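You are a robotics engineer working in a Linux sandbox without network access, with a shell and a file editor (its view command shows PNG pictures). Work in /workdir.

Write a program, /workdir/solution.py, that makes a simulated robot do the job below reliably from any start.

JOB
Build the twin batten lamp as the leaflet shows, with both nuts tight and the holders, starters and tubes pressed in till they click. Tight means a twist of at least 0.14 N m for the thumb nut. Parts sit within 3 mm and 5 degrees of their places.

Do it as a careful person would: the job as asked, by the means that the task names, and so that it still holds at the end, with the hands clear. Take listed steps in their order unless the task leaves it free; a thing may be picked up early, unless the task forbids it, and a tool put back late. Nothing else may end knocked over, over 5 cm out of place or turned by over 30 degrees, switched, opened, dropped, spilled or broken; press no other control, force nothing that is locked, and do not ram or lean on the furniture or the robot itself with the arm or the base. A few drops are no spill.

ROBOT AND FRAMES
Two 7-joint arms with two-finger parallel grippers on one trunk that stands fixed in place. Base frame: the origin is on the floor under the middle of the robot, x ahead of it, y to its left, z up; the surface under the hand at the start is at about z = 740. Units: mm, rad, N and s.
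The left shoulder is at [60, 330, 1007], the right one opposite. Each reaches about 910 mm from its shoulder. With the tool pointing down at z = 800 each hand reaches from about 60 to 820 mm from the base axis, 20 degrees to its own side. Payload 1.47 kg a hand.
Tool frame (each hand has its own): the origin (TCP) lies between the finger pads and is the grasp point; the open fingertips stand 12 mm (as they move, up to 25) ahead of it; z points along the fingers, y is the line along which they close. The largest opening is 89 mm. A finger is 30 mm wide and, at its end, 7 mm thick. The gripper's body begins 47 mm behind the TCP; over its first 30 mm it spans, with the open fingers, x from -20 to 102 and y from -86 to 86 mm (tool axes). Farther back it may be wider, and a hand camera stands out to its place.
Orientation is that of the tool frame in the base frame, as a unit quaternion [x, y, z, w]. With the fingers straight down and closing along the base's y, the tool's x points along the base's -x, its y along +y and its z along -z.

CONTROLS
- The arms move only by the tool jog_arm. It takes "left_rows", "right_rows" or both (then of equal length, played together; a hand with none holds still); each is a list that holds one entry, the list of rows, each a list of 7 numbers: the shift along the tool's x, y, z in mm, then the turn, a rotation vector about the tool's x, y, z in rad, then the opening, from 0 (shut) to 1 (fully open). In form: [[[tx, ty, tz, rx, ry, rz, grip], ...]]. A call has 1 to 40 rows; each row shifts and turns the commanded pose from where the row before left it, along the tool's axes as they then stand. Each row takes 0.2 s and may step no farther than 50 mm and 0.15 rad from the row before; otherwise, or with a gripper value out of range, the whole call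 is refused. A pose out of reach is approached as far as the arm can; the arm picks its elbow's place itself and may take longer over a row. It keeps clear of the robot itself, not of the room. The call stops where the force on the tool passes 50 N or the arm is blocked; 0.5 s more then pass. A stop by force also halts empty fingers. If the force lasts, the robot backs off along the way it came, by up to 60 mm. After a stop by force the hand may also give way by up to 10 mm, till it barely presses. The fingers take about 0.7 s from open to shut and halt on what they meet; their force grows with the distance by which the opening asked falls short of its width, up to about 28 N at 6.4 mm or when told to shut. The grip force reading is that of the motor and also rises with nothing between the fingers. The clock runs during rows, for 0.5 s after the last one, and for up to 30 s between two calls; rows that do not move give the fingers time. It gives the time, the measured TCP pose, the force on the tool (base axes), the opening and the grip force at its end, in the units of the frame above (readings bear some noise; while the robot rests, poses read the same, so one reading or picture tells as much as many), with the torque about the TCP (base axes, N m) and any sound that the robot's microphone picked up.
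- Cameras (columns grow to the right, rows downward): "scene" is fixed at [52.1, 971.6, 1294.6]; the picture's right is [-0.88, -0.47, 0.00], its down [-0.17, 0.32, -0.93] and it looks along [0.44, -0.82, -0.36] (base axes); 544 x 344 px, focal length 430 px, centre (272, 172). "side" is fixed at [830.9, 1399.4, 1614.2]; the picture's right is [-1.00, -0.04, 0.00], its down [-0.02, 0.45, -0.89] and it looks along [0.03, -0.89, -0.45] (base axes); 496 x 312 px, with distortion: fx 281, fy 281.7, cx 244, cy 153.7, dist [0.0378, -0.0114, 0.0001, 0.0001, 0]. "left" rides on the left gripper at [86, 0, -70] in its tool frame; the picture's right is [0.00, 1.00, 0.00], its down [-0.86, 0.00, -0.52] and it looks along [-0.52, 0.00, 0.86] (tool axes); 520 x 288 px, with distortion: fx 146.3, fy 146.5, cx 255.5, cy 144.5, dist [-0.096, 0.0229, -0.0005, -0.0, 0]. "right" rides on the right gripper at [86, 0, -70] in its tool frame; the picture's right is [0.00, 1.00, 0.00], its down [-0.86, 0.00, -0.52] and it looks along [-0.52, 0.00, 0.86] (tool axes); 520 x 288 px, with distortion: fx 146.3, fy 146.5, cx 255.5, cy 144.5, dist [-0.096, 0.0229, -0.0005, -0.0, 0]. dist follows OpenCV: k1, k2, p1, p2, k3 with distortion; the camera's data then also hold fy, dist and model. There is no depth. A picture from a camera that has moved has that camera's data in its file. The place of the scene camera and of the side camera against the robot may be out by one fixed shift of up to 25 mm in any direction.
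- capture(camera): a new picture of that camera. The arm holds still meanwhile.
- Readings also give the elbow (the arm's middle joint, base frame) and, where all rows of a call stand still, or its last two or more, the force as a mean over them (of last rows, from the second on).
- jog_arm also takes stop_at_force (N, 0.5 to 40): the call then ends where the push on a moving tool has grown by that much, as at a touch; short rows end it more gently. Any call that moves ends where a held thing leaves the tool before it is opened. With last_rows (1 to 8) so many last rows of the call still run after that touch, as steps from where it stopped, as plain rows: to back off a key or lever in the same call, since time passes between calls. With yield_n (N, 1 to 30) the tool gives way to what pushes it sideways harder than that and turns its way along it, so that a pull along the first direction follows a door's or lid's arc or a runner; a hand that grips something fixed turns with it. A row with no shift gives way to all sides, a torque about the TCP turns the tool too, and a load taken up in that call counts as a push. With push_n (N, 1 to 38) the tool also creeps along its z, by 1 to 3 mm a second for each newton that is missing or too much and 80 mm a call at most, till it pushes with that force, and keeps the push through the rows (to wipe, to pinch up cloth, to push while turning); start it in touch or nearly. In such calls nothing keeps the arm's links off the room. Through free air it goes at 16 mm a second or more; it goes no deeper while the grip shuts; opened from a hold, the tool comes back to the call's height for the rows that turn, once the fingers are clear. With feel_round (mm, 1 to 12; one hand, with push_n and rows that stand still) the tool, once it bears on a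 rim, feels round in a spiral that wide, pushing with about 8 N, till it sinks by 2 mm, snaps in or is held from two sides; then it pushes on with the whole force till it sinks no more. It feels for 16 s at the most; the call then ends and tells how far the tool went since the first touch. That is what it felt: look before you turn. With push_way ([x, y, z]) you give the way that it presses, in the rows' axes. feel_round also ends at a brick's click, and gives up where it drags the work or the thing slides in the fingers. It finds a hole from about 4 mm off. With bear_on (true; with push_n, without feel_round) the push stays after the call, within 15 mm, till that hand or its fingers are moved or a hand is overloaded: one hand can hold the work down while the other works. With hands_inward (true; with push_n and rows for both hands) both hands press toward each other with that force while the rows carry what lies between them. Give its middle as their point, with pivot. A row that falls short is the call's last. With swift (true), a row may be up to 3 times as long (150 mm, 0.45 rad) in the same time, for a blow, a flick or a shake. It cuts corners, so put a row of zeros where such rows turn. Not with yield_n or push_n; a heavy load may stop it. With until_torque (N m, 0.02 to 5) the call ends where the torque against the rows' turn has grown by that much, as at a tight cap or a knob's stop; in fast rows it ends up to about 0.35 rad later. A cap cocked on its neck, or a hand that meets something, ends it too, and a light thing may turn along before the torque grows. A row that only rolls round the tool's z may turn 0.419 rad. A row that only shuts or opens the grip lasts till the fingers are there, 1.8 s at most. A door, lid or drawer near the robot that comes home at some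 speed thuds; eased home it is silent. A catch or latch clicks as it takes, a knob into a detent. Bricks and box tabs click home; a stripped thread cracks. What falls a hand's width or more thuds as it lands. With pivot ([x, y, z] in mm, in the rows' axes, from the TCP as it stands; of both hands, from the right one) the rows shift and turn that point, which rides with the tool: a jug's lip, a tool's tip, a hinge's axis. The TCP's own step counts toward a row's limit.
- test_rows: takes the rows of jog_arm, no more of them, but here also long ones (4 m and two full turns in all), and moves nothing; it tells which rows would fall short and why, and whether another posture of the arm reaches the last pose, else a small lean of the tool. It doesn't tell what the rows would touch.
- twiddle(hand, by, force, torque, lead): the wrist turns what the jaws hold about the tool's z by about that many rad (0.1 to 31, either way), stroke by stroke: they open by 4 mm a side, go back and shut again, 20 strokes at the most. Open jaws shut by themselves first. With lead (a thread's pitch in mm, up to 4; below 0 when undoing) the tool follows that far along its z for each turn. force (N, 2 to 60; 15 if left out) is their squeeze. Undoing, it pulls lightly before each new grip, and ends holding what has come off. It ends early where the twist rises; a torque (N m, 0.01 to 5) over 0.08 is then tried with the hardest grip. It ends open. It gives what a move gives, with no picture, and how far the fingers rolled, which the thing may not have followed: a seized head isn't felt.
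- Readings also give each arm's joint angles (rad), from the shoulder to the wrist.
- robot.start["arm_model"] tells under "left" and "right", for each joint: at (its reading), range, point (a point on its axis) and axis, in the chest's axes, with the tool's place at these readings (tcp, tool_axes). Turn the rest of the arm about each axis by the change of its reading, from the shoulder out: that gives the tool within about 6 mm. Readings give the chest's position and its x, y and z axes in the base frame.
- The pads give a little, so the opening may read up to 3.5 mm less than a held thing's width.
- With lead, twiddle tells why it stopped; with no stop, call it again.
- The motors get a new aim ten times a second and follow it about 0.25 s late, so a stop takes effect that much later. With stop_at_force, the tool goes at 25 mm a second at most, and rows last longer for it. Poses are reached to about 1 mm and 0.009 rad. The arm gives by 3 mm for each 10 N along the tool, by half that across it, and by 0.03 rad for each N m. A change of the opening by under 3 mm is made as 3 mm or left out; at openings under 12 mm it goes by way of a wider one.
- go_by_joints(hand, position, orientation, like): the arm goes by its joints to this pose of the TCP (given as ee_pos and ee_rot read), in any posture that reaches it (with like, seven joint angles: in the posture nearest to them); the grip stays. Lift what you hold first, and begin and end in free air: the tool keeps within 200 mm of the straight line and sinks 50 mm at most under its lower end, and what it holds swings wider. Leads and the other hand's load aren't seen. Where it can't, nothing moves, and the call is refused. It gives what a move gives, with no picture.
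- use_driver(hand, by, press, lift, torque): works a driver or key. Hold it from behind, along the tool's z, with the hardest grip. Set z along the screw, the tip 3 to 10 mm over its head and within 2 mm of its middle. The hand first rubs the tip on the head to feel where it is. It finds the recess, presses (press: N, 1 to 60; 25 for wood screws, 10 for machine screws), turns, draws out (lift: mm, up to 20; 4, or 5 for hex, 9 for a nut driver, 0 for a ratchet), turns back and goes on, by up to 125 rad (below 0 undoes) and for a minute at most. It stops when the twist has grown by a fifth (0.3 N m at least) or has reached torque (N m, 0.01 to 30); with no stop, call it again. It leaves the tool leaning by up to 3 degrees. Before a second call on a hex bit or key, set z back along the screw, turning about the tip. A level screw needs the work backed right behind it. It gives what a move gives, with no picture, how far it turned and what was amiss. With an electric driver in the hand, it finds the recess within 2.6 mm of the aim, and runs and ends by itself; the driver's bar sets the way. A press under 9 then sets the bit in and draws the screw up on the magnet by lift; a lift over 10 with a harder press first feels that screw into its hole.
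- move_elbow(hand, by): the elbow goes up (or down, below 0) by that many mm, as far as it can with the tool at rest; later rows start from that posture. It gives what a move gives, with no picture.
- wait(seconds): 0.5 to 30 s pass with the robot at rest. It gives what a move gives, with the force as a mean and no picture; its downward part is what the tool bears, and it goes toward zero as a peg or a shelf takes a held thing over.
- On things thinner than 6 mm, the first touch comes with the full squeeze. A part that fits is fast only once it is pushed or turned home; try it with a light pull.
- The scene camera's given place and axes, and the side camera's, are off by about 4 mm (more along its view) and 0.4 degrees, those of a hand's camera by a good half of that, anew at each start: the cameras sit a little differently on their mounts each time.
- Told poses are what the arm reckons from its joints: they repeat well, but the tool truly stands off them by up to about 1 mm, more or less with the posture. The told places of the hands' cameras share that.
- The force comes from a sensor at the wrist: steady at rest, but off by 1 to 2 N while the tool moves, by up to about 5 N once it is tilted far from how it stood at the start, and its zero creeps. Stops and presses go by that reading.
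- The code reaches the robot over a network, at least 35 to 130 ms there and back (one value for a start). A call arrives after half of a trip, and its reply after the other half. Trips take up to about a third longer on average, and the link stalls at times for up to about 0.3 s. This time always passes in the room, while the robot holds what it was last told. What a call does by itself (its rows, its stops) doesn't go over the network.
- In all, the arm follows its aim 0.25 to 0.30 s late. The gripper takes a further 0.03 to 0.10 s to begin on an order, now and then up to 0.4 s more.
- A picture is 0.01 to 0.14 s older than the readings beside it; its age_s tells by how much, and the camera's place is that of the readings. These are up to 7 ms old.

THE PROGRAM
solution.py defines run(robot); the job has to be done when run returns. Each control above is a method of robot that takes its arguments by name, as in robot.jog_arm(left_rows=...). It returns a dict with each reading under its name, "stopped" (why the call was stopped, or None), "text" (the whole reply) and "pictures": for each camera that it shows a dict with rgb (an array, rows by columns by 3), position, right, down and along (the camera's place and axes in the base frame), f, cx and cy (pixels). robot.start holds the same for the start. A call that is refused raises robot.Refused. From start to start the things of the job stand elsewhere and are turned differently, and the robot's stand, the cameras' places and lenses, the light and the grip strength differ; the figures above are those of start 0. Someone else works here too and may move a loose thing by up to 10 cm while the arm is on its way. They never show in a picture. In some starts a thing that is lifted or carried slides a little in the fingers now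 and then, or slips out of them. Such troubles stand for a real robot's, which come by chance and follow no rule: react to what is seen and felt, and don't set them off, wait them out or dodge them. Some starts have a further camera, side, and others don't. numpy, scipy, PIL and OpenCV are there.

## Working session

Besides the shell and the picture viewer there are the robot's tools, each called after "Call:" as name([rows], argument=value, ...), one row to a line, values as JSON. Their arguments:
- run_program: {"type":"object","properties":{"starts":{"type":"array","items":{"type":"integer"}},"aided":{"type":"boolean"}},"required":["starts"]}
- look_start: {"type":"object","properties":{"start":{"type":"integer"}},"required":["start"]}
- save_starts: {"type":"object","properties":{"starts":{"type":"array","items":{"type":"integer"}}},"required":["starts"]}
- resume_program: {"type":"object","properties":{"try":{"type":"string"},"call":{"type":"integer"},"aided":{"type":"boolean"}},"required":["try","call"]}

Start 0 reads:
time: 0.0
left_ee_pos: [467.8, 252.4, 994.7]
left_ee_rot: [-0.001, 1.0, 0.001, 0.0]
left_wrist_force: [0.0, 0.0, 0.0]
left_ft_torque: [0.0, 0.0, 0.0]
left_opening: 88.7
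left_grip_force: 0.0
left_joint angles: [1.384, -0.438, -1.04, 2.155, -0.4, 1.246, -2.618]
left_elbow: [85.8, 437.0, 1284.3]
right_ee_pos: [372.6, -121.1, 1081.7]
right_ee_rot: [0.001, 1.0, 0.0, 0.0]
right_wrist_force: [0.0, 0.0, 0.0]
right_ft_torque: [0.0, 0.0, 0.0]
right_opening: 88.7
right_grip_force: 0.1
right_joint angles: [1.065, -0.379, -0.384, 2.058, -0.141, 1.438, -2.417]
right_elbow: [46.9, -394.9, 1297.2]
chest position: [-0.1, -0.1, 1006.9]
chest axes: [[1.0, -0.0002, 0.0], [0.0002, 1.0, 0.0], [0.0, 0.0, 1.0]]
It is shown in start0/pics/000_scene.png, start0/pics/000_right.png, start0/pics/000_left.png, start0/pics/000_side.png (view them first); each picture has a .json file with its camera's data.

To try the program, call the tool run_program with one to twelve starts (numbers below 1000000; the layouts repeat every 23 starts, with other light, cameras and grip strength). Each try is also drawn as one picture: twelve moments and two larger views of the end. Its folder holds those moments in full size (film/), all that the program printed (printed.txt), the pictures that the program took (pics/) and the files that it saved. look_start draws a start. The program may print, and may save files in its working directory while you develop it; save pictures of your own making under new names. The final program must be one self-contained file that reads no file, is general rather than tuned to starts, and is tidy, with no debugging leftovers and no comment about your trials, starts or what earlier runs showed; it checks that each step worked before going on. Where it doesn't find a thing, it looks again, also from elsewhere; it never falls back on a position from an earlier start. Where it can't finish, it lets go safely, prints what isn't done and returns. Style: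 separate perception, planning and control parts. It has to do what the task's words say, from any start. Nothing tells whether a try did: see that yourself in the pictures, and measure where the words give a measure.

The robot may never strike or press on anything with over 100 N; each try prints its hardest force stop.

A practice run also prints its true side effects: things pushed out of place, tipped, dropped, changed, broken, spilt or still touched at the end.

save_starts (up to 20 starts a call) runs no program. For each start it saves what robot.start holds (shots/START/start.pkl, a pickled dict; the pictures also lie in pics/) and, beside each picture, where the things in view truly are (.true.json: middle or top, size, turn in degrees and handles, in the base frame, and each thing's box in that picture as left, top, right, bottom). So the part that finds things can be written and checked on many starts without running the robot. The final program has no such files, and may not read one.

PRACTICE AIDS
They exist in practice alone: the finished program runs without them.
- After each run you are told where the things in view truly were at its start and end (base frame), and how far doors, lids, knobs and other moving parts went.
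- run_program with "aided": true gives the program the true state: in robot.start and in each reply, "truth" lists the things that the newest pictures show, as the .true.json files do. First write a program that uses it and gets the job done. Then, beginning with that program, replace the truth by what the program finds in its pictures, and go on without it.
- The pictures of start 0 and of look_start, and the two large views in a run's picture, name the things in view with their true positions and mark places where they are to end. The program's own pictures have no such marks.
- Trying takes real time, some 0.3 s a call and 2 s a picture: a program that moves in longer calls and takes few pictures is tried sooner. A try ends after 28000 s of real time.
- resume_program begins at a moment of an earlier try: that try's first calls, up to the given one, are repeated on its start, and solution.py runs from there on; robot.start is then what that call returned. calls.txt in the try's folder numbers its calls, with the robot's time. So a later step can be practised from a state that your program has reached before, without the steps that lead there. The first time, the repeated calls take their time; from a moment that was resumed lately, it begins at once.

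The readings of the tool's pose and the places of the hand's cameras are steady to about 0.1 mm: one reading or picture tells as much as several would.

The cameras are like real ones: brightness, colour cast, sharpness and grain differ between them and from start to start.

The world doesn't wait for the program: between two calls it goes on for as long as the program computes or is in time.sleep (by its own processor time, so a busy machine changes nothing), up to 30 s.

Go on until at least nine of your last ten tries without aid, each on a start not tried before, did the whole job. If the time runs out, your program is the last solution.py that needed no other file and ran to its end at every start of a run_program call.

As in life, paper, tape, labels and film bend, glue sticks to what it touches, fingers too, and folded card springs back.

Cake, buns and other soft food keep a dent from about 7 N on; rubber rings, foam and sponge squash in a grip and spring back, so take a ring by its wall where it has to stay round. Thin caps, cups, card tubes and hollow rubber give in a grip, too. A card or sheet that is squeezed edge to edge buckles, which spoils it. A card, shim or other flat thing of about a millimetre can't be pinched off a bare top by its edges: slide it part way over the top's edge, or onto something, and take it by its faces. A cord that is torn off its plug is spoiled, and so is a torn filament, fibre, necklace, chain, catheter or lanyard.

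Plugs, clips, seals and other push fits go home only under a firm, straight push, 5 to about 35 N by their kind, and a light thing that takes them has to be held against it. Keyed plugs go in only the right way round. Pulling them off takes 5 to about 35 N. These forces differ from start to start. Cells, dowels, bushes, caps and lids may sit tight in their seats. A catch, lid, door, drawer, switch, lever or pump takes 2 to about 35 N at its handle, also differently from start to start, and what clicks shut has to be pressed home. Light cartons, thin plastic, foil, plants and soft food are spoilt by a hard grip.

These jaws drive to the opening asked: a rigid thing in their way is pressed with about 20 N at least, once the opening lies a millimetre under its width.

```bash
cd /workdir; ls -laR . | head -50; cat start0/pics/*.json; nproc; free -g; python3 -c "import cv2, scipy, numpy; print(cv2.__version__, scipy.__version__, numpy.__version__)"; pip list 2>/dev/null
```

```text
.:
total 16
drwxr-xr-x  4 agent agent 4096 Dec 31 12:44 .
drwxr-xr-x 22 root  root  4096 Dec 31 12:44 ..
drwxr-xr-x  2 agent agent 4096 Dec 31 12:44 pics
drwxr-xr-x  3 agent agent 4096 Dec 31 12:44 start0

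./pics:
total 8
drwxr-xr-x 2 agent agent 4096 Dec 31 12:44 .
drwxr-xr-x 4 agent agent 4096 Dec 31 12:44 ..

./start0:
total 12
drwxr-xr-x 3 agent agent 4096 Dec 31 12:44 .
drwxr-xr-x 4 agent agent 4096 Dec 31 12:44 ..
drwxr-xr-x 2 agent agent 4096 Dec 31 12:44 pics

./start0/pics:
total 996
drwxr-xr-x 2 agent agent   4096 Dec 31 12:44 .
drwxr-xr-x 3 agent agent   4096 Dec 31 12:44 ..
-rw-r--r-- 1 agent agent    267 Jan  1  1970 000_left.json
-rw-r--r-- 1 agent agent 215687 Jan  1  1970 000_left.png
-rw-r--r-- 1 agent agent    272 Jan  1  1970 000_right.json
-rw-r--r-- 1 agent agent 216196 Jan  1  1970 000_right.png
-rw-r--r-- 1 agent agent    195 Jan  1  1970 000_scene.json
-rw-r--r-- 1 agent agent 321792 Jan  1  1970 000_scene.png
-rw-r--r-- 1 agent agent    276 Jan  1  1970 000_side.json
-rw-r--r-- 1 agent agent 234209 Jan  1  1970 000_side.png
{"position": [382.3, 251.1, 1065.4], "right": [-0.002, 1.0, 0.0015], "down": [0.8564, 0.001, 0.5163], "along": [0.5163, 0.0023, -0.8563], "f": 146.3, "cx": 255.5, "cy": 144.5, "fy": 146.5, "dist": [-0.096, 0.0229, -0.0005, -0.0, 0], "model": "radial", "age_s": 0.115}{"position": [286.7, -120.5, 1151.8], "right": [0.0005, 1.0, -0.0001], "down": [0.8559, -0.0004, 0.5171], "along": [0.5171, -0.0003, -0.8559], "f": 146.3, "cx": 255.5, "cy": 144.5, "fy": 146.5, "dist": [-0.096, 0.0229, -0.0005, -0.0, 0], "model": "radial", "age_s": 0.115}{"position": [52.1, 971.6, 1294.6], "right": [-0.8821, -0.471, 0.0], "down": [-0.1704, 0.3191, -0.9323], "along": [0.4391, -0.8224, -0.3617], "f": 430.4, "cx": 272.0, "cy": 172.0, "age_s": 0.121}{"position": [830.9, 1399.4, 1614.2], "right": [-0.9993, -0.0373, 0.0], "down": [-0.0167, 0.4461, -0.8948], "along": [0.0334, -0.8942, -0.4464], "f": 281.0, "cx": 244.0, "cy": 153.7, "fy": 281.7, "dist": [0.0378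, -0.0114, 0.0001, 0.0001, 0], "model": "radial", "age_s": 0.116}2
               total        used        free      shared  buff/cache   available
Mem:               3           0           3           0           0           3
Swap:              0           0           0
4.12.0 1.16.1 2.3.5
```

View /workdir/start0/pics/000_scene.png

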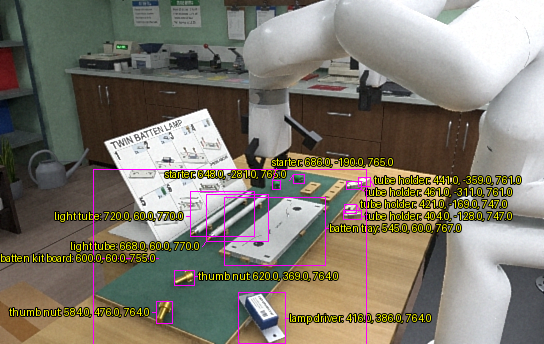

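View /workdir/start0/pics/000_right.png

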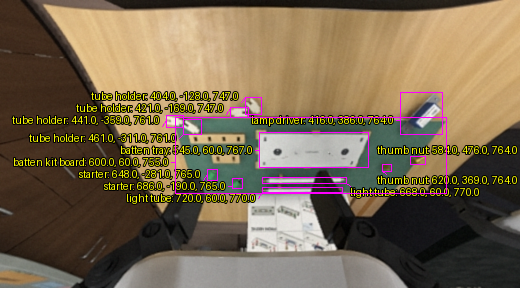

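View /workdir/start0/pics/000_left.png

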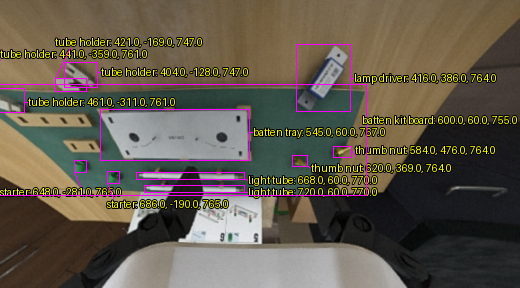

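View /workdir/start0/pics/000_side.png

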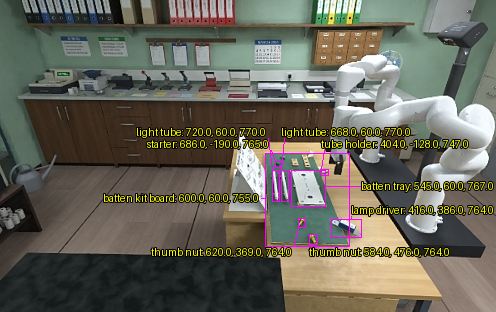

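Call:
save_starts(starts=[0,1,2,3,4,5,6,7,8,9,10,11,12,13,14,15,16,17,18,19])

```text
shots/0: start.pkl, pics/000_scene.true.json, pics/000_right.true.json, pics/000_left.true.json, pics/000_side.true.json
shots/1: start.pkl, pics/000_scene.true.json, pics/000_right.true.json, pics/000_left.true.json, pics/000_side.true.json
shots/2: start.pkl, pics/000_scene.true.json, pics/000_right.true.json, pics/000_left.true.json, pics/000_side.true.json
shots/3: start.pkl, pics/000_scene.true.json, pics/000_right.true.json, pics/000_left.true.json, pics/000_side.true.json
shots/4: start.pkl, pics/000_scene.true.json, pics/000_right.true.json, pics/000_left.true.json, pics/000_side.true.json
shots/5: start.pkl, pics/000_scene.true.json, pics/000_right.true.json, pics/000_left.true.json, pics/000_side.true.json
shots/6: start.pkl, pics/000_scene.true.json, pics/000_right.true.json, pics/000_left.true.json, pics/000_side.true.json
shots/7: start.pkl, pics/000_scene.true.json, pics/000_right.true.json, pics/000_left.true.json, pics/000_side.true.json
shots/8: start.pkl, pics/000_scene.true.json, pics/000_right.true.json, pics/000_left.true.json, pics/000_side.true.json
shots/9: start.pkl, pics/000_scene.true.json, pics/000_right.true.json, pics/000_left.true.json, pics/000_side.true.json
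shots/10: start.pkl, pics/000_scene.true.json, pics/000_right.true.json, pics/000_left.true.json, pics/000_side.true.json
shots/11: start.pkl, pics/000_scene.true.json, pics/000_right.true.json, pics/000_left.true.json, pics/000_side.true.json
shots/12: start.pkl, pics/000_scene.true.json, pics/000_right.true.json, pics/000_left.true.json, pics/000_side.true.json
shots/13: start.pkl, pics/000_scene.true.json, pics/000_right.true.json, pics/000_left.true.json, pics/000_side.true.json
shots/14: start.pkl, pics/000_scene.true.json, pics/000_right.true.json, pics/000_left.true.json, pics/000_side.true.json
shots/15: start.pkl, pics/000_scene.true.json, pics/000_right.true.json, pics/000_left.true.json, pics/000_side.true.json
shots/16: start.pkl, pics/000_scene.true.json, pics/000_right.true.json, pics/000_left.true.json, pics/000_side.true.json
shots/17: start.pkl, pics/000_scene.true.json, pics/000_right.true.json, pics/000_left.true.json, pics/000_side.true.json
shots/18: start.pkl, pics/000_scene.true.json, pics/000_right.true.json, pics/000_left.true.json, pics/000_side.true.json
shots/19: start.pkl, pics/000_scene.true.json, pics/000_right.true.json, pics/000_left.true.json, pics/000_side.true.json
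```

Call:
save_starts(starts=[20,21,22])

```text
shots/20: start.pkl, pics/000_scene.true.json, pics/000_right.true.json, pics/000_left.true.json, pics/000_side.true.json
shots/21: start.pkl, pics/000_scene.true.json, pics/000_right.true.json, pics/000_left.true.json, pics/000_side.true.json
shots/22: start.pkl, pics/000_scene.true.json, pics/000_right.true.json, pics/000_left.true.json, pics/000_side.true.json
```

```bash
cd /workdir; ls shots/0/pics; cat shots/0/pics/000_right.true.json; echo; python3 -c "
import pickle
s=pickle.load(open('shots/0/start.pkl','rb'))
for k,v in s.items():
    if k=='pictures':
        for c,p in v.items(): print(c,{a:(b if a!='rgb' else b.shape) for a,b in p.items()})
    else: print(k,':',v)
"
```

```text
000_left.json
000_left.png
000_left.true.json
000_right.json
000_right.png
000_right.true.json
000_scene.json
000_scene.png
000_scene.true.json
000_side.json
000_side.png
000_side.true.json
{"time_s": 0.0, "things": [{"name": "lamp driver", "centre": [416.0, 386.0, 764.0], "size": [128.0, 36.0, 26.0], "yaw": 149.0, "tilt": 10, "foot_top_z": [740.0, 788.0], "box": [400, 92, 442, 134]}, {"name": "thumb nut", "centre": [584.0, 476.0, 764.0], "size": [22.0, 22.0, 38.0], "yaw": 110.0, "tilt": 79, "foot_top_z": [749.0, 778.0], "box": [410, 156, 425, 164]}, {"name": "thumb nut", "centre": [620.0, 369.0, 764.0], "size": [22.0, 22.0, 38.0], "yaw": 58.0, "tilt": 80, "foot_top_z": [750.0, 778.0], "box": [382, 164, 391, 171]}, {"name": "tube holder", "centre": [404.0, -128.0, 747.0], "size": [14.0, 24.0, 47.0], "yaw": 40.0, "tilt": 90, "foot_top_z": [740.0, 754.0], "box": [245, 97, 261, 114]}, {"name": "tube holder", "centre": [441.0, -359.0, 761.0], "size": [14.0, 24.0, 47.0], "yaw": 124.0, "tilt": 90, "foot_top_z": [754.0, 768.0], "box": [166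, 115, 183, 127]}, {"name": "tube holder", "centre": [461.0, -311.0, 761.0], "size": [14.0, 24.0, 47.0], "yaw": 52.0, "tilt": 90, "foot_top_z": [754.0, 768.0], "box": [183, 119, 201, 134]}, {"name": "tube holder", "centre": [421.0, -169.0, 747.0], "size": [14.0, 24.0, 47.0], "yaw": -89.0, "tilt": 90, "foot_top_z": [740.0, 754.0], "box": [230, 107, 248, 117]}, {"name": "starter", "centre": [648.0, -281.0, 765.0], "size": [21.0, 21.0, 42.0], "yaw": -117.0, "tilt": 90, "foot_top_z": [754.0, 775.0], "box": [207, 169, 217, 180]}, {"name": "starter", "centre": [686.0, -190.0, 765.0], "size": [21.0, 21.0, 42.0], "yaw": -141.0, "tilt": 90, "foot_top_z": [754.0, 775.0], "box": [232, 178, 242, 188]}, {"name": "light tube", "centre": [668.0, 60.0, 770.0], "size": [314.0, 16.0, 16.0], "yaw": -90.0, "tilt": 0, "foot_top_z": [762.0, 778.0], "box": [262, 177, 346, 183]}, {"name": "light tube", "centre": [720.0, 60.0, 770.0], "size": [314.0, 16.0, 16.0], "yaw": -90.0, "tilt": 0, "foot_top_z": [762.0, 778.0], "box": [262, 187, 342, 192]}, {"name": "batten tray", "centre": [545.0, 60.0, 767.0], "size": [344.0, 128.0, 26.0], "yaw": -90.0, "tilt": 0, "foot_top_z": [754.0, 780.0], "box": [259, 132, 368, 167]}, {"name": "batten kit board", "centre": [600.0, 60.0, 755.0], "size": [860.0, 330.0, 30.0], "yaw": -90.0, "tilt": 0, "foot_top_z": [740.0, 770.0], "box": [175, 117, 446, 193]}]}
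stopped : None
text : time: 0.0
left_ee_pos: [467.8, 252.4, 994.7]
left_ee_rot: [-0.001, 1.0, 0.001, 0.0]
left_wrist_force: [0.0, 0.0, 0.0]
left_ft_torque: [0.0, 0.0, 0.0]
left_opening: 88.7
left_grip_force: 0.0
left_joint angles: [1.384, -0.438, -1.04, 2.155, -0.4, 1.246, -2.618]
left_elbow: [85.8, 437.0, 1284.3]
right_ee_pos: [372.6, -121.1, 1081.7]
right_ee_rot: [0.001, 1.0, 0.0, 0.0]
right_wrist_force: [0.0, 0.0, 0.0]
right_ft_torque: [0.0, 0.0, 0.0]
right_opening: 88.7
right_grip_force: 0.1
right_joint angles: [1.065, -0.379, -0.384, 2.058, -0.141, 1.438, -2.417]
right_elbow: [46.9, -394.9, 1297.2]
chest position: [-0.1, -0.1, 1006.9]
chest axes: [[1.0, -0.0002, 0.0], [0.0002, 1.0, 0.0], [0.0, 0.0, 1.0]]
time : 0.0
left_ee_pos : [467.8, 252.4, 994.7]
left_ee_rot : [-0.001, 1.0, 0.001, 0.0]
left_wrist_force : [0.0, 0.0, 0.0]
left_ft_torque : [0.0, 0.0, 0.0]
left_opening : 88.7
left_grip_force : 0.0
left_joint angles : [1.384, -0.438, -1.04, 2.155, -0.4, 1.246, -2.618]
left_elbow : [85.8, 437.0, 1284.3]
right_ee_pos : [372.6, -121.1, 1081.7]
right_ee_rot : [0.001, 1.0, 0.0, 0.0]
right_wrist_force : [0.0, 0.0, 0.0]
right_ft_torque : [0.0, 0.0, 0.0]
right_opening : 88.7
right_grip_force : 0.1
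right_joint angles : [1.065, -0.379, -0.384, 2.058, -0.141, 1.438, -2.417]
right_elbow : [46.9, -394.9, 1297.2]
chest position : [-0.1, -0.1, 1006.9]
chest axes : [[1.0, -0.0002, 0.0], [0.0002, 1.0, 0.0], [0.0, 0.0, 1.0]]
scene {'position': array([  52.1,  971.6, 1294.6]), 'right': array([-0.8821, -0.471 ,  0.    ]), 'down': array([-0.1704,  0.3191, -0.9323]), 'along': array([ 0.4391, -0.8224, -0.3617]), 'f': 430.4, 'cx': 272.0, 'cy': 172.0, 'age_s': 0.121, 'rgb': (344, 544, 3)}
right {'position': array([ 286.7, -120.5, 1151.8]), 'right': array([ 5.e-04,  1.e+00, -1.e-04]), 'down': array([ 8.559e-01, -4.000e-04,  5.171e-01]), 'along': array([ 5.171e-01, -3.000e-04, -8.559e-01]), 'f': 146.3, 'cx': 255.5, 'cy': 144.5, 'fy': 146.5, 'dist': array([-0.096 ,  0.0229, -0.0005, -0.    ,  0.    ]), 'model': 'radial', 'age_s': 0.115, 'rgb': (288, 520, 3)}
left {'position': array([ 382.3,  251.1, 1065.4]), 'right': array([-0.002 ,  1.    ,  0.0015]), 'down': array([0.8564, 0.001 , 0.5163]), 'along': array([ 0.5163,  0.0023, -0.8563]), 'f': 146.3, 'cx': 255.5, 'cy': 144.5, 'fy': 146.5, 'dist': array([-0.096 ,  0.0229, -0.0005, -0.    ,  0.    ]), 'model': 'radial', 'age_s': 0.115, 'rgb': (288, 520, 3)}
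side {'position': array([ 830.9, 1399.4, 1614.2]), 'right': array([-0.9993, -0.0373,  0.    ]), 'down': array([-0.0167,  0.4461, -0.8948]), 'along': array([ 0.0334, -0.8942, -0.4464]), 'f': 281.0, 'cx': 244.0, 'cy': 153.7, 'fy': 281.7, 'dist': array([ 0.0378, -0.0114,  0.0001,  0.0001,  0.    ]), 'model': 'radial', 'age_s': 0.116, 'rgb': (312, 496, 3)}
arm_model : {'left': {'at': [1.38317, -0.43878, -1.03952, 2.15513, -0.39881, 1.24599, -2.61799], 'range': [[-3.05433, 3.05433], [-2.02458, 2.05949], [-3.05433, 3.05433], [-0.05236, 3.15905], [-3.05433, 3.05433], [-1.65806, 3.10669], [-3.05433, 3.05433]], 'point': [[60.0, 330.0, 0.0], [60.0, 330.0, 0.0], [36.8, 452.3, 265.2], [85.7, 437.1, 276.5], [401.9, 290.0, 234.7], [401.9, 290.0, 234.7], [467.8, 252.3, 137.6]], 'axis': [[0.0, 0.0, -1.0], [0.9825, 0.1865, 0.0], [0.0792, -0.4174, -0.9053], [0.3522, 0.8613, -0.3663], [-0.8215, 0.472, 0.3199], [0.4987, 0.8668, 0.0018], [-0.0001, -0.002, 1.0]], 'slides': [False, False, False, False, False, False, False], 'tcp': [467.8, 252.6, -12.2], 'tool_axes': [[-1.0, -0.0015, -0.0001], [-0.0015, 1.0, 0.002], [0.0001, 0.002, -1.0]]}, 'right': {'at': [1.06517, -0.37909, -0.38432, 2.05739, -0.14067, 1.43885, -2.41641], 'range': [[-3.05433, 3.05433], [-2.02458, 2.05949], [-3.05433, 3.05433], [-0.05236, 3.15905], [-3.05433, 3.05433], [-1.65806, 3.10669], [-3.05433, 3.05433]], 'point': [[60.0, -330.0, 0.0], [60.0, -330.0, 0.0], [7.5, -424.9, 272.2], [46.6, -394.9, 290.2], [315.6, -171.3, 321.4], [315.6, -171.3, 321.4], [372.6, -121.0, 224.4]], 'axis': [[0.0, 0.0, 1.0], [-0.8749, 0.4844, 0.0], [-0.1793, -0.3238, 0.929], [-0.6423, 0.7538, 0.1388], [0.7425, 0.6569, -0.1311], [-0.6626, 0.7489, -0.0003], [0.0005, 0.0001, -1.0]], 'slides': [False, False, False, False, False, False, False], 'tcp': [372.7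, -120.9, 74.6], 'tool_axes': [[-1.0, 0.0009, -0.0005], [0.0009, 1.0, 0.0001], [0.0005, 0.0001, -1.0]]}}
```

```bash
cd /workdir; cat > dump.py <<'E'
import json,glob,pickle
for s in range(23):
    th={}
    for f in glob.glob(f'shots/{s}/pics/*.true.json'):
        for t in json.load(open(f))['things']:
            th[(t['name'],tuple(t['centre']))]=t
    st=pickle.load(open(f'shots/{s}/start.pkl','rb'))
    print('==',s,st['left_ee_pos'],st['right_ee_pos'],st['chest position'],list(st['pictures']), st['pictures']['left']['f'],st['pictures']['left']['rgb'].shape,st['pictures']['scene']['position'])
    for k in sorted(th):
        t=th[k]; print('  ',t['name'],t['centre'],t['size'],t['yaw'],t['tilt'],t['foot_top_z'])
E
python3 dump.py | head -100; python3 dump.py | grep ==
```

```text
== 0 [467.8, 252.4, 994.7] [372.6, -121.1, 1081.7] [-0.1, -0.1, 1006.9] ['scene', 'right', 'left', 'side'] 146.3 (288, 520, 3) [  52.1  971.6 1294.6]
   batten kit board [600.0, 60.0, 755.0] [860.0, 330.0, 30.0] -90.0 0 [740.0, 770.0]
   batten tray [545.0, 60.0, 767.0] [344.0, 128.0, 26.0] -90.0 0 [754.0, 780.0]
   lamp driver [416.0, 386.0, 764.0] [128.0, 36.0, 26.0] 149.0 10 [740.0, 788.0]
   light tube [668.0, 60.0, 770.0] [314.0, 16.0, 16.0] -90.0 0 [762.0, 778.0]
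   light tube [720.0, 60.0, 770.0] [314.0, 16.0, 16.0] -90.0 0 [762.0, 778.0]
   starter [648.0, -281.0, 765.0] [21.0, 21.0, 42.0] -117.0 90 [754.0, 775.0]
   starter [686.0, -190.0, 765.0] [21.0, 21.0, 42.0] -141.0 90 [754.0, 775.0]
   thumb nut [584.0, 476.0, 764.0] [22.0, 22.0, 38.0] 110.0 79 [749.0, 778.0]
   thumb nut [620.0, 369.0, 764.0] [22.0, 22.0, 38.0] 58.0 80 [750.0, 778.0]
   tube holder [404.0, -128.0, 747.0] [14.0, 24.0, 47.0] 40.0 90 [740.0, 754.0]
   tube holder [421.0, -169.0, 747.0] [14.0, 24.0, 47.0] -89.0 90 [740.0, 754.0]
   tube holder [441.0, -359.0, 761.0] [14.0, 24.0, 47.0] 124.0 90 [754.0, 768.0]
   tube holder [461.0, -311.0, 761.0] [14.0, 24.0, 47.0] 52.0 90 [754.0, 768.0]
== 1 [362.4, 148.6, 1089.6] [354.5, -166.9, 1094.3] [-0.0, -0.1, 1006.9] ['scene', 'right', 'left', 'side'] 146.3 (288, 520, 3) [ -63.  1171.8 1544.2]
   batten tray [595.0, 10.0, 767.0] [344.0, 128.0, 26.0] -90.0 0 [754.0, 780.0]
   lamp driver [489.0, 355.0, 767.0] [128.0, 36.0, 26.0] 57.0 0 [754.0, 780.0]
   light tube [718.0, 10.0, 770.0] [314.0, 16.0, 16.0] -90.0 0 [762.0, 778.0]
   light tube [770.0, 10.0, 770.0] [314.0, 16.0, 16.0] -90.0 0 [762.0, 778.0]
   starter [677.0, -371.0, 764.0] [21.0, 21.0, 42.0] 116.0 90 [752.0, 777.0]
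   starter [707.0, -312.0, 764.0] [21.0, 21.0, 42.0] 92.0 90 [752.0, 777.0]
   thumb nut [663.0, 431.0, 763.0] [22.0, 22.0, 38.0] 98.0 75 [748.0, 779.0]
   thumb nut [707.0, 319.0, 763.0] [22.0, 22.0, 38.0] -171.0 81 [746.0, 780.0]
   tube holder [466.0, -55.0, 753.0] [14.0, 24.0, 47.0] -180.0 78 [738.0, 769.0]
   tube holder [492.0, -163.0, 761.0] [14.0, 24.0, 47.0] -96.0 90 [754.0, 768.0]
   tube holder [501.0, -259.0, 761.0] [14.0, 24.0, 47.0] 146.0 90 [754.0, 768.0]
   tube holder [505.0, -322.0, 761.0] [14.0, 24.0, 47.0] 153.0 90 [754.0, 768.0]
== 2 [441.9, 138.6, 1020.8] [589.5, -296.2, 1006.6] [0.2, 0.2, 1007.0] ['scene', 'right', 'left', 'side'] 146.3 (288, 520, 3) [  -4.8  -28.5 1492.8]
   batten kit board [700.0, 10.0, 755.0] [860.0, 330.0, 30.0] -90.0 0 [740.0, 770.0]
   batten tray [645.0, 10.0, 767.0] [344.0, 128.0, 26.0] -90.0 0 [754.0, 780.0]
   lamp driver [520.0, 282.0, 764.0] [128.0, 36.0, 26.0] -120.0 13 [740.0, 788.0]
   light tube [768.0, 10.0, 770.0] [314.0, 16.0, 16.0] -90.0 0 [762.0, 778.0]
   light tube [820.0, 10.0, 770.0] [314.0, 16.0, 16.0] -90.0 0 [762.0, 778.0]
   starter [692.0, -191.0, 765.0] [21.0, 21.0, 42.0] -152.0 90 [754.0, 775.0]
   starter [746.0, -240.0, 765.0] [21.0, 21.0, 42.0] 169.0 90 [754.0, 775.0]
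   thumb nut [762.0, 314.0, 764.0] [22.0, 22.0, 38.0] 101.0 80 [750.0, 778.0]
   thumb nut [785.0, 230.0, 764.0] [22.0, 22.0, 38.0] -17.0 80 [750.0, 778.0]
   tube holder [527.0, -102.0, 757.0] [14.0, 24.0, 47.0] 180.0 67 [736.0, 777.0]
   tube holder [540.0, -353.0, 761.0] [14.0, 24.0, 47.0] -128.0 90 [754.0, 768.0]
   tube holder [604.0, -413.0, 761.0] [14.0, 24.0, 47.0] -16.0 90 [754.0, 768.0]
   tube holder [651.0, -334.0, 761.0] [14.0, 24.0, 47.0] 16.0 90 [754.0, 768.0]
== 3 [476.1, 241.9, 1002.4] [373.0, -119.8, 1074.9] [0.2, -0.1, 1007.0] ['scene', 'right', 'left', 'side'] 146.3 (288, 520, 3) [-157.7 2079.9 2034. ]
   batten kit board [700.0, 60.0, 755.0] [860.0, 330.0, 30.0] -90.0 0 [740.0, 770.0]
   batten tray [645.0, 60.0, 767.0] [344.0, 128.0, 26.0] -90.0 0 [754.0, 780.0]
   lamp driver [543.0, 387.0, 767.0] [128.0, 36.0, 26.0] 80.0 0 [754.0, 780.0]
   light tube [768.0, 60.0, 770.0] [314.0, 16.0, 16.0] -90.0 0 [762.0, 778.0]
   light tube [820.0, 60.0, 770.0] [314.0, 16.0, 16.0] -90.0 0 [762.0, 778.0]
   starter [652.0, -315.0, 764.0] [21.0, 21.0, 42.0] 148.0 90 [752.0, 777.0]
   starter [652.0, -138.0, 764.0] [21.0, 21.0, 42.0] 88.0 90 [752.0, 777.0]
   thumb nut [714.0, 391.0, 763.0] [22.0, 22.0, 38.0] 164.0 81 [746.0, 780.0]
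   thumb nut [716.0, 324.0, 763.0] [22.0, 22.0, 38.0] 123.0 81 [746.0, 780.0]
   tube holder [512.0, -11.0, 752.0] [14.0, 24.0, 47.0] -143.0 65 [736.0, 769.0]
   tube holder [550.0, 115.0, 761.0] [14.0, 24.0, 47.0] 133.0 90 [754.0, 768.0]
   tube holder [567.0, -291.0, 761.0] [14.0, 24.0, 47.0] -93.0 90 [754.0, 768.0]
   tube holder [640.0, -362.0, 761.0] [14.0, 24.0, 47.0] -38.0 90 [754.0, 768.0]
== 4 [374.2, 117.4, 1074.0] [419.4, -195.9, 1074.2] [-0.1, -0.0, 1006.8] ['scene', 'right', 'left', 'side'] 146.3 (288, 520, 3) [ 141.7 1363.4 1350.4]
   batten kit board [650.0, -40.0, 755.0] [860.0, 330.0, 30.0] -90.0 0 [740.0, 770.0]
   batten tray [595.0, -40.0, 767.0] [344.0, 128.0, 26.0] -90.0 0 [754.0, 780.0]
   lamp driver [449.0, 39.0, 759.0] [128.0, 36.0, 26.0] -76.0 23 [740.0, 778.0]
   light tube [718.0, -40.0, 770.0] [314.0, 16.0, 16.0] -90.0 0 [762.0, 778.0]
   light tube [770.0, -40.0, 770.0] [314.0, 16.0, 16.0] -90.0 0 [762.0, 778.0]
   starter [609.0, -247.0, 765.0] [21.0, 21.0, 42.0] 165.0 90 [754.0, 775.0]
   starter [717.0, -281.0, 765.0] [21.0, 21.0, 42.0] 116.0 90 [754.0, 775.0]
   thumb nut [663.0, 370.0, 764.0] [22.0, 22.0, 38.0] 32.0 80 [750.0, 778.0]
   thumb nut [689.0, 266.0, 764.0] [22.0, 22.0, 38.0] 80.0 80 [750.0, 778.0]
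   tube holder [452.0, -279.0, 747.0] [14.0, 24.0, 47.0] 121.0 90 [740.0, 754.0]
   tube holder [456.0, -246.0, 747.0] [14.0, 24.0, 47.0] 157.0 90 [740.0, 754.0]
   tube holder [459.0, -57.0, 747.0] [14.0, 24.0, 47.0] -89.0 90 [740.0, 754.0]
   tube holder [519.0, -246.0, 761.0] [14.0, 24.0, 47.0] 14.0 90 [754.0, 768.0]
== 5 [423.1, 188.1, 1035.8] [444.5, -129.6, 1022.2] [-0.2, -0.1, 1007.1] ['scene', 'right', 'left', 'side'] 146.3 (288, 520, 3) [  -7.     7.6 1484. ]
   batten kit board [700.0, 110.0, 755.0] [860.0, 330.0, 30.0] -90.0 0 [740.0, 770.0]
   batten tray [645.0, 110.0, 767.0] [344.0, 128.0, 26.0] -90.0 0 [754.0, 780.0]
   lamp driver [540.0, 279.0, 767.0] [128.0, 36.0, 26.0] 96.0 0 [754.0, 780.0]
   light tube [768.0, 110.0, 770.0] [314.0, 16.0, 16.0] -90.0 0 [762.0, 778.0]
   light tube [820.0, 110.0, 770.0] [314.0, 16.0, 16.0] -90.0 0 [762.0, 778.0]
   starter [708.0, -254.0, 765.0] [21.0, 21.0, 42.0] 128.0 90 [754.0, 775.0]
   starter [749.0, -136.0, 765.0] [21.0, 21.0, 42.0] 168.0 90 [754.0, 775.0]
   thumb nut [657.0, 317.0, 764.0] [22.0, 22.0, 38.0] 104.0 80 [750.0, 778.0]
   thumb nut [723.0, 449.0, 764.0] [22.0, 22.0, 38.0] 51.0 80 [750.0, 778.0]
   tube holder [507.0, -101.0, 747.0] [14.0, 24.0, 47.0] -56.0 90 [740.0, 754.0]
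   tube holder [544.0, -268.0, 761.0] [14.0, 24.0, 47.0] 126.0 90 [754.0, 768.0]
   tube holder [557.0, -134.0, 761.0] [14.0, 24.0, 47.0] -118.0 90 [754.0, 768.0]
   tube holder [624.0, -286.0, 761.0] [14.0, 24.0, 47.0] -126.0 90 [754.0, 768.0]
== 6 [400.8, 232.7, 1083.7] [445.2, -126.2, 1056.9] [0.1, -0.1, 1007.0] ['scene', 'right', 'left', 'side'] 146.3 (288, 520, 3) [ -10.5   15.1 1480.6]
   batten kit board [650.0, 110.0, 755.0] [860.0, 330.0, 30.0] -90.0 0 [740.0, 770.0]
   batten tray [595.0, 110.0, 767.0] [344.0, 128.0, 26.0] -90.0 0 [754.0, 780.0]
   lamp driver [579.0, 493.0, 767.0] [128.0, 36.0, 26.0] -177.0 0 [754.0, 780.0]
   light tube [718.0, 110.0, 770.0] [314.0, 16.0, 16.0] -90.0 0 [762.0, 778.0]
   light tube [770.0, 110.0, 770.0] [314.0, 16.0, 16.0] -90.0 0 [762.0, 778.0]
   starter [619.0, -240.0, 764.0] [21.0, 21.0, 42.0] 36.0 90 [752.0, 777.0]
   starter [662.0, -165.0, 764.0] [21.0, 21.0, 42.0] -155.0 90 [752.0, 777.0]
   thumb nut [659.0, 381.0, 763.0] [22.0, 22.0, 38.0] -177.0 81 [746.0, 780.0]
   thumb nut [747.0, 370.0, 763.0] [22.0, 22.0, 38.0] 47.0 81 [746.0, 780.0]
   tube holder [464.0, -241.0, 747.0] [14.0, 24.0, 47.0] -43.0 90 [740.0, 754.0]
   tube holder [486.0, -106.0, 761.0] [14.0, 24.0, 47.0] -173.0 90 [754.0, 768.0]
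   tube holder [498.0, -327.0, 758.0] [14.0, 24.0, 47.0] -90.0 116 [740.0, 776.0]
   tube holder [542.0, -346.0, 752.0] [14.0, 24.0, 47.0] -95.0 90 [740.0, 764.0]
== 7 [350.1, 605.8, 1045.9] [345.7, -184.5, 1102.7] [-0.2, 0.2, 1007.1] ['scene', 'right', 'left', 'side'] 146.3 (288, 520, 3) [   2.5   11.2 1499.4]
   lamp driver [561.0, 406.0, 767.0] [128.0, 36.0, 26.0] 92.0 0 [754.0, 780.0]
   light tube [718.0, 60.0, 770.0] [314.0, 16.0, 16.0] -90.0 0 [762.0, 778.0]
== 0 [467.8, 252.4, 994.7] [372.6, -121.1, 1081.7] [-0.1, -0.1, 1006.9] ['scene', 'right', 'left', 'side'] 146.3 (288, 520, 3) [  52.1  971.6 1294.6]
== 1 [362.4, 148.6, 1089.6] [354.5, -166.9, 1094.3] [-0.0, -0.1, 1006.9] ['scene', 'right', 'left', 'side'] 146.3 (288, 520, 3) [ -63.  1171.8 1544.2]
== 2 [441.9, 138.6, 1020.8] [589.5, -296.2, 1006.6] [0.2, 0.2, 1007.0] ['scene', 'right', 'left', 'side'] 146.3 (288, 520, 3) [  -4.8  -28.5 1492.8]
== 3 [476.1, 241.9, 1002.4] [373.0, -119.8, 1074.9] [0.2, -0.1, 1007.0] ['scene', 'right', 'left', 'side'] 146.3 (288, 520, 3) [-157.7 2079.9 2034. ]
== 4 [374.2, 117.4, 1074.0] [419.4, -195.9, 1074.2] [-0.1, -0.0, 1006.8] ['scene', 'right', 'left', 'side'] 146.3 (288, 520, 3) [ 141.7 1363.4 1350.4]
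== 5 [423.1, 188.1, 1035.8] [444.5, -129.6, 1022.2] [-0.2, -0.1, 1007.1] ['scene', 'right', 'left', 'side'] 146.3 (288, 520, 3) [  -7.     7.6 1484. ]
== 6 [400.8, 232.7, 1083.7] [445.2, -126.2, 1056.9] [0.1, -0.1, 1007.0] ['scene', 'right', 'left', 'side'] 146.3 (288, 520, 3) [ -10.5   15.1 1480.6]
== 7 [350.1, 605.8, 1045.9] [345.7, -184.5, 1102.7] [-0.2, 0.2, 1007.1] ['scene', 'right', 'left', 'side'] 146.3 (288, 520, 3) [   2.5   11.2 1499.4]
== 8 [418.3, 198.6, 1080.6] [380.6, -91.4, 1063.5] [-0.1, -0.1, 1006.9] ['scene', 'right', 'left', 'side'] 146.3 (288, 520, 3) [ -12.4   13.6 1478. ]
== 9 [434.5, 159.4, 1003.0] [415.8, -203.5, 1015.4] [0.1, 0.1, 1007.0] ['scene', 'right', 'left', 'side'] 146.3 (288, 520, 3) [ 974.4 1138.9 2051.9]
== 10 [377.0, 106.4, 1089.0] [474.0, -268.7, 1018.1] [-0.1, 0.1, 1007.0] ['scene', 'right', 'left', 'side'] 146.3 (288, 520, 3) [ 124.5 1288.1 1441. ]
== 11 [481.9, 92.9, 1042.9] [425.8, -250.7, 1101.7] [-0.1, -0.1, 1007.0] ['scene', 'right', 'left', 'side'] 146.3 (288, 520, 3) [ -10.4   -3.6 1479.2]
== 12 [445.3, 127.3, 1052.4] [427.9, -274.4, 1013.4] [0.0, 0.1, 1006.9] ['scene', 'right', 'left', 'side'] 146.3 (288, 520, 3) [ -11.    -2.6 1478.5]
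== 13 [437.2, 152.3, 1015.8] [573.2, -318.3, 1007.7] [0.0, 0.2, 1007.1] ['scene', 'right', 'left', 'side'] 146.3 (288, 520, 3) [ -27.2 1789.2 1442.8]
== 14 [430.9, 169.5, 1030.7] [406.0, -222.5, 1101.8] [-0.0, 0.1, 1007.1] ['scene', 'right', 'left', 'side'] 146.3 (288, 520, 3) [  -8.7    4.1 1481.4]
== 15 [406.1, 220.6, 1083.2] [378.2, -102.7, 1070.7] [-0.0, 0.1, 1006.9] ['scene', 'right', 'left', 'side'] 146.3 (288, 520, 3) [  -9.4    3.3 1480.5]
== 16 [358.4, 157.7, 1098.0] [369.8, -130.5, 1075.2] [0.0, 0.1, 1007.1] ['scene', 'right', 'left', 'side'] 146.3 (288, 520, 3) [  -7.8   16.5 1484.4]
== 17 [395.8, 239.9, 1080.2] [382.3, -85.0, 1060.7] [0.1, 0.0, 1007.1] ['scene', 'right', 'left', 'side'] 146.3 (288, 520, 3) [  47.2 1770.9 1880.4]
== 18 [365.7, 138.1, 1084.9] [420.1, -194.2, 1074.7] [0.1, 0.1, 1007.0] ['scene', 'right', 'left', 'side'] 146.3 (288, 520, 3) [  89.7 1312.2 1455.6]
== 19 [435.8, 155.2, 1029.9] [430.2, -171.4, 1051.0] [0.1, -0.0, 1007.1] ['scene', 'right', 'left', 'side'] 146.3 (288, 520, 3) [  78.7 1743.  1525.8]
== 20 [368.3, 133.1, 1090.1] [425.6, -180.6, 1042.6] [-0.0, -0.1, 1007.0] ['scene', 'right', 'left', 'side'] 146.3 (288, 520, 3) [-352.6 1908.8 1771.6]
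== 21 [408.9, 216.5, 1081.4] [410.2, -213.9, 1053.2] [0.0, -0.0, 1006.9] ['scene', 'right', 'left', 'side'] 146.3 (288, 520, 3) [ -93.3 1123.  1674.8]
== 22 [423.5, 186.6, 1014.3] [364.2, -143.6, 1097.7] [0.0, 0.1, 1007.1] ['scene', 'right', 'left', 'side'] 146.3 (288, 520, 3) [-148.2 1137.9 1488.5]Traceback (most recent call last):
  File "/workdir/dump.py", line 10, in <module>
    t=th[k]; print('  ',t['name'],t['centre'],t['size'],t['yaw'],t['tilt'],t['foot_top_z'])
             ~~~~~^^^^^^^^^^^^^^^^^^^^^^^^^^^^^^^^^^^^^^^^^^^^^^^^^^^^^^^^^^^^^^^^^^^^^^^^^
BrokenPipeError: [Errno 32] Broken pipe
```

```bash
cd /workdir; cat > dump2.py <<'E'
import json,glob,pickle
for s in range(7,23):
    th={}
    for f in glob.glob(f'shots/{s}/pics/*.true.json'):
        for t in json.load(open(f))['things']:
            th[(t['name'],tuple(t['centre']))]=t
    out=f'{s}: '
    last=None
    for k in sorted(th):
        t=th[k]
        if t['name'] in('light tube','batten kit board'): continue
        if t['name']!=last: out+=' '+t['name'].split()[-1].upper(); last=t['name']
        out+=' (%d,%d,%d y%d t%d)'%(*t['centre'],t['yaw'],t['tilt'])
    print(out)
E
python3 dump2.py
python3 - <<'E'
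from PIL import Image
ims=[Image.open(f'/workdir/shots/{s}/pics/000_scene.png') for s in (2,5,6,7)]
W=max(i.width for i in ims);H=max(i.height for i in ims)
print([i.size for i in ims])
o=Image.new('RGB',(2*W,2*H))
for k,i in enumerate(ims): o.paste(i,((k%2)*W,(k//2)*H))
o=o.resize((int(o.width*1.5),int(o.height*1.5)),Image.LANCZOS);o.save('/tmp/a.png')
E
```

```text
7:  DRIVER (561,406,767 y92 t0) STARTER (677,-312,765 y130 t90) (718,-202,765 y134 t90) NUT (635,418,764 y-176 t80) (705,338,764 y155 t80) HOLDER (443,-57,747 y-117 t90) (496,-163,761 y-54 t90) (507,-336,761 y113 t90) (588,-208,761 y-90 t90)
8:  TRAY (545,110,767 y-90 t0) DRIVER (455,441,767 y-114 t0) STARTER (557,-240,764 y28 t90) (583,-316,764 y38 t90) NUT (634,463,763 y142 t81) (678,372,763 y135 t81) HOLDER (417,-39,747 y-67 t90) (429,91,759 y-180 t119) (534,-310,761 y-62 t90) (543,-101,761 y-152 t90)
9:  TRAY (595,10,767 y-90 t0) DRIVER (556,326,767 y-105 t0) STARTER (596,-365,764 y77 t90) (736,-306,764 y-139 t90) NUT (647,254,763 y-172 t81) (730,292,763 y6 t81) HOLDER (459,-185,752 y-179 t90) (467,-235,747 y-75 t90) (497,-117,761 y-163 t90) (525,-412,761 y-141 t90)
10:  TRAY (595,-40,767 y-90 t0) DRIVER (502,302,767 y-172 t0) STARTER (705,-368,765 y158 t90) (736,-273,765 y136 t90) NUT (614,352,764 y21 t80) (698,295,764 y83 t80) HOLDER (463,-131,752 y-171 t90) (489,-332,761 y146 t90) (489,54,761 y-175 t90) (519,-268,761 y97 t90)
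11:  TRAY (545,-40,767 y-90 t0) DRIVER (461,274,767 y20 t0) STARTER (630,-316,765 y145 t90) (648,-264,765 y67 t90) NUT (558,171,764 y-20 t80) (598,334,764 y-155 t80) HOLDER (445,-368,761 y160 t90) (445,-334,761 y-155 t90) (467,-408,761 y76 t90) (539,-429,761 y-61 t90)
12:  TRAY (545,-40,767 y-90 t0) DRIVER (497,354,767 y140 t0) STARTER (622,-287,764 y107 t90) (687,-276,764 y-156 t90) NUT (599,229,763 y-178 t81) (688,300,763 y19 t81) HOLDER (404,-252,747 y-74 t90) (423,-83,756 y-180 t107) (538,-336,761 y70 t90) (545,-468,761 y-62 t90)
13:  TRAY (545,60,767 y-90 t0) DRIVER (486,317,767 y-131 t0) STARTER (552,-328,764 y175 t90) (640,-200,764 y153 t90) NUT (564,291,763 y179 t81) (594,416,763 y146 t81) HOLDER (409,59,747 y-20 t90) (423,-373,755 y-153 t60) (443,-29,761 y-144 t90) (535,-243,761 y78 t90)
14:  TRAY (595,10,767 y-90 t0) DRIVER (467,301,764 y-31 t10) STARTER (630,-191,764 y165 t90) (681,-244,764 y109 t90) NUT (603,285,763 y116 t81) (656,403,763 y-173 t81) HOLDER (456,-62,747 y-170 t90) (458,-7,747 y-38 t90) (475,-250,757 y-180 t106) (503,-325,761 y80 t90)
15:  TRAY (545,60,767 y-90 t0) DRIVER (514,426,767 y-75 t0) STARTER (572,-297,764 y20 t90) (575,-148,764 y77 t90) NUT (679,385,763 y-139 t81) (727,294,763 y8 t81) HOLDER (428,-207,758 y-180 t116) (440,-325,761 y140 t90) (463,-163,761 y-102 t90) (541,-258,761 y110 t90)
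16:  TRAY (645,110,767 y-90 t0) DRIVER (564,406,767 y-176 t0) STARTER (687,-236,764 y-2 t90) (763,-180,764 y-128 t90) NUT (647,515,763 y-168 t81) (747,495,763 y-116 t81) HOLDER (503,-86,747 y157 t90) (512,-216,747 y36 t90) (542,-26,761 y-113 t90) (566,-168,761 y-96 t90)
17:  TRAY (545,110,767 y-90 t0) DRIVER (417,437,764 y-40 t11) STARTER (623,-200,765 y94 t90) (694,-195,765 y173 t90) NUT (641,365,764 y-95 t80) (701,365,764 y143 t80) HOLDER (398,-189,747 y-141 t90) (411,55,747 y1 t90) (459,-296,761 y140 t90) (469,-177,761 y-79 t90)
18:  TRAY (595,10,767 y-90 t0) DRIVER (544,403,767 y14 t0) STARTER (664,-341,765 y-156 t90) (668,-212,765 y150 t90) NUT (687,383,764 y-143 t80) (752,306,764 y-174 t80) HOLDER (457,-154,747 y-99 t90) (464,-247,753 y-165 t105) (491,-192,761 y-157 t90) (496,-89,761 y-157 t90)
19:  TRAY (645,10,767 y-90 t0) DRIVER (507,135,762 y56 t11) STARTER (683,-213,764 y92 t90) (750,-353,764 y137 t90) NUT (708,370,763 y124 t81) (751,294,763 y52 t81) HOLDER (516,-84,753 y-157 t106) (546,-137,761 y-160 t90) (549,-312,761 y-157 t90) (570,-373,761 y87 t90)
20:  TRAY (595,10,767 y-90 t0) DRIVER (517,250,767 y36 t0) STARTER (651,-212,765 y173 t90) (734,-308,765 y141 t90) NUT (654,246,764 y145 t80) (766,249,764 y-139 t80) HOLDER (456,-196,747 y-85 t90) (461,-80,747 y-46 t90) (511,-247,761 y-123 t90) (581,-318,761 y-92 t90)
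21:  TRAY (595,60,767 y-90 t0) DRIVER (521,327,767 y-101 t0) STARTER (700,-188,765 y99 t90) (748,-234,765 y-106 t90) NUT (614,473,764 y-56 t80) (639,390,764 y25 t80) HOLDER (455,-45,747 y166 t90) (500,-271,761 y-152 t90) (509,-313,761 y-128 t90) (593,-338,761 y-52 t90)
22:  TRAY (595,10,767 y-90 t0) DRIVER (486,346,767 y-73 t0) STARTER (621,-203,765 y-170 t90) (686,-332,765 y174 t90) NUT (598,436,762 y131 t71) (674,248,764 y-127 t80) HOLDER (456,-283,747 y-53 t90) (463,-204,747 y-105 t90) (492,-77,761 y170 t90) (515,-396,761 y-95 t90)
[(544, 344), (544, 344), (544, 344), (544, 344)]
```

View /tmp/a.png

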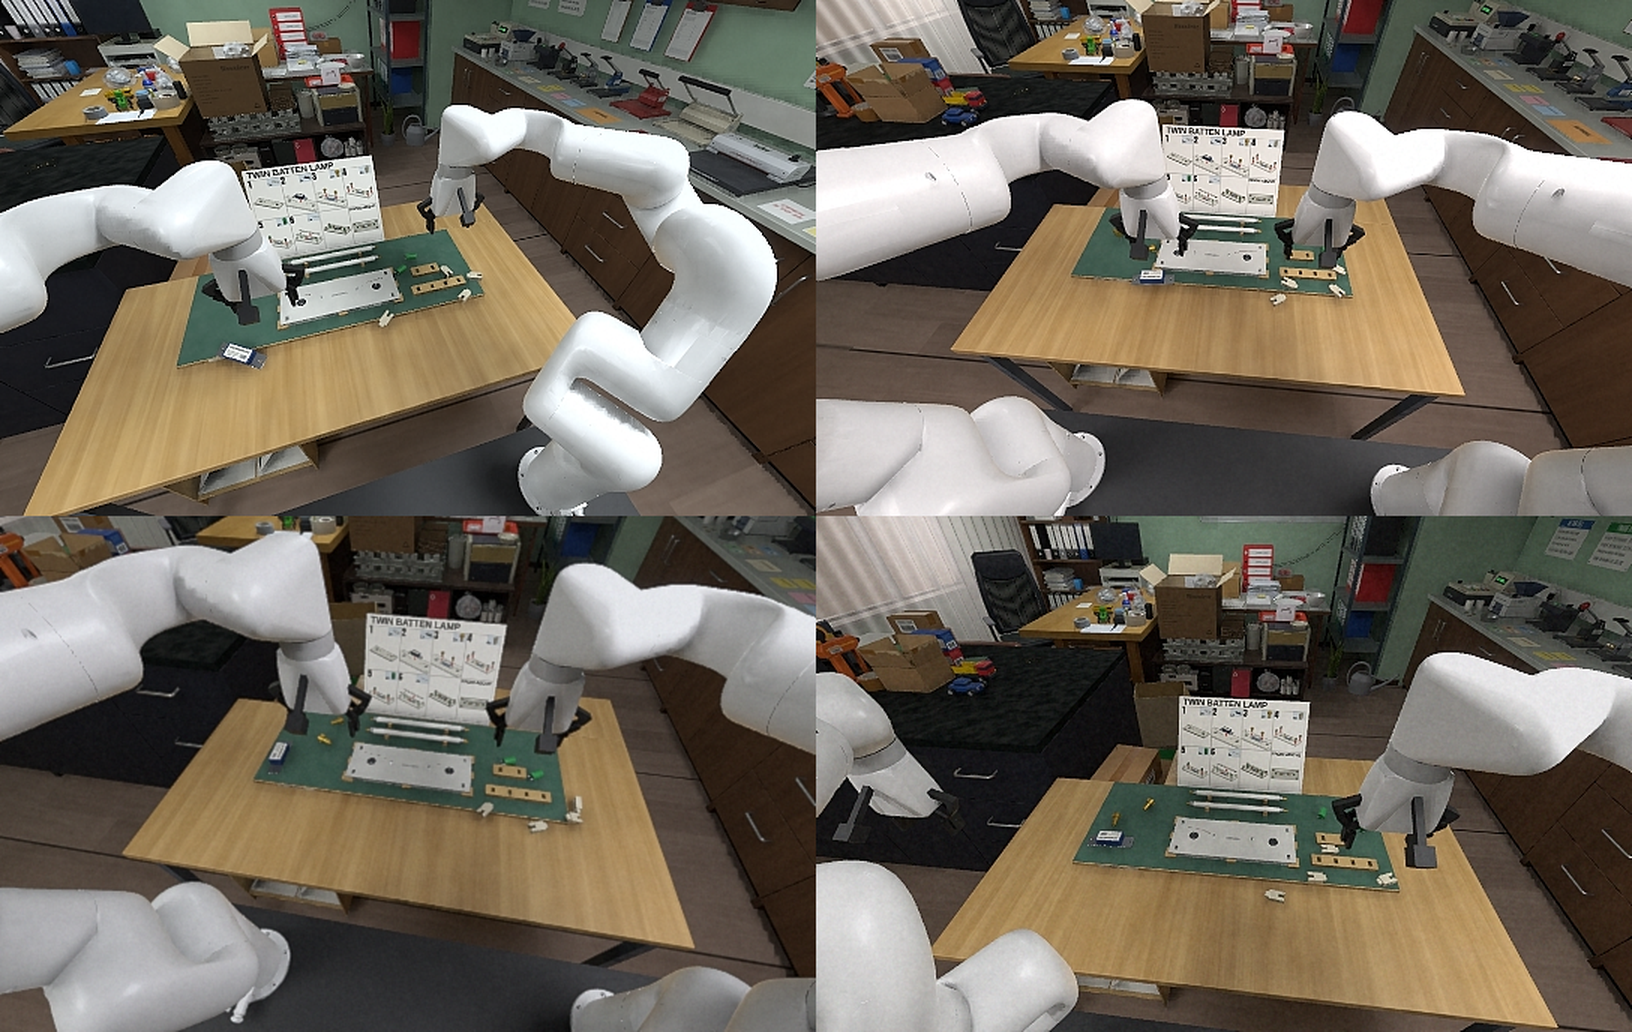

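```bash
cd /workdir; python3 - <<'E'
from PIL import Image
a=Image.open('/workdir/shots/0/pics/000_scene.png').crop((80,90,400,344)).resize((1280,1016),Image.LANCZOS);a.save('/tmp/a.png')
a=Image.open('/workdir/shots/0/pics/000_left.png').resize((1560,864),Image.LANCZOS);a.save('/tmp/b.png')
E
```

```text
(no output)
```

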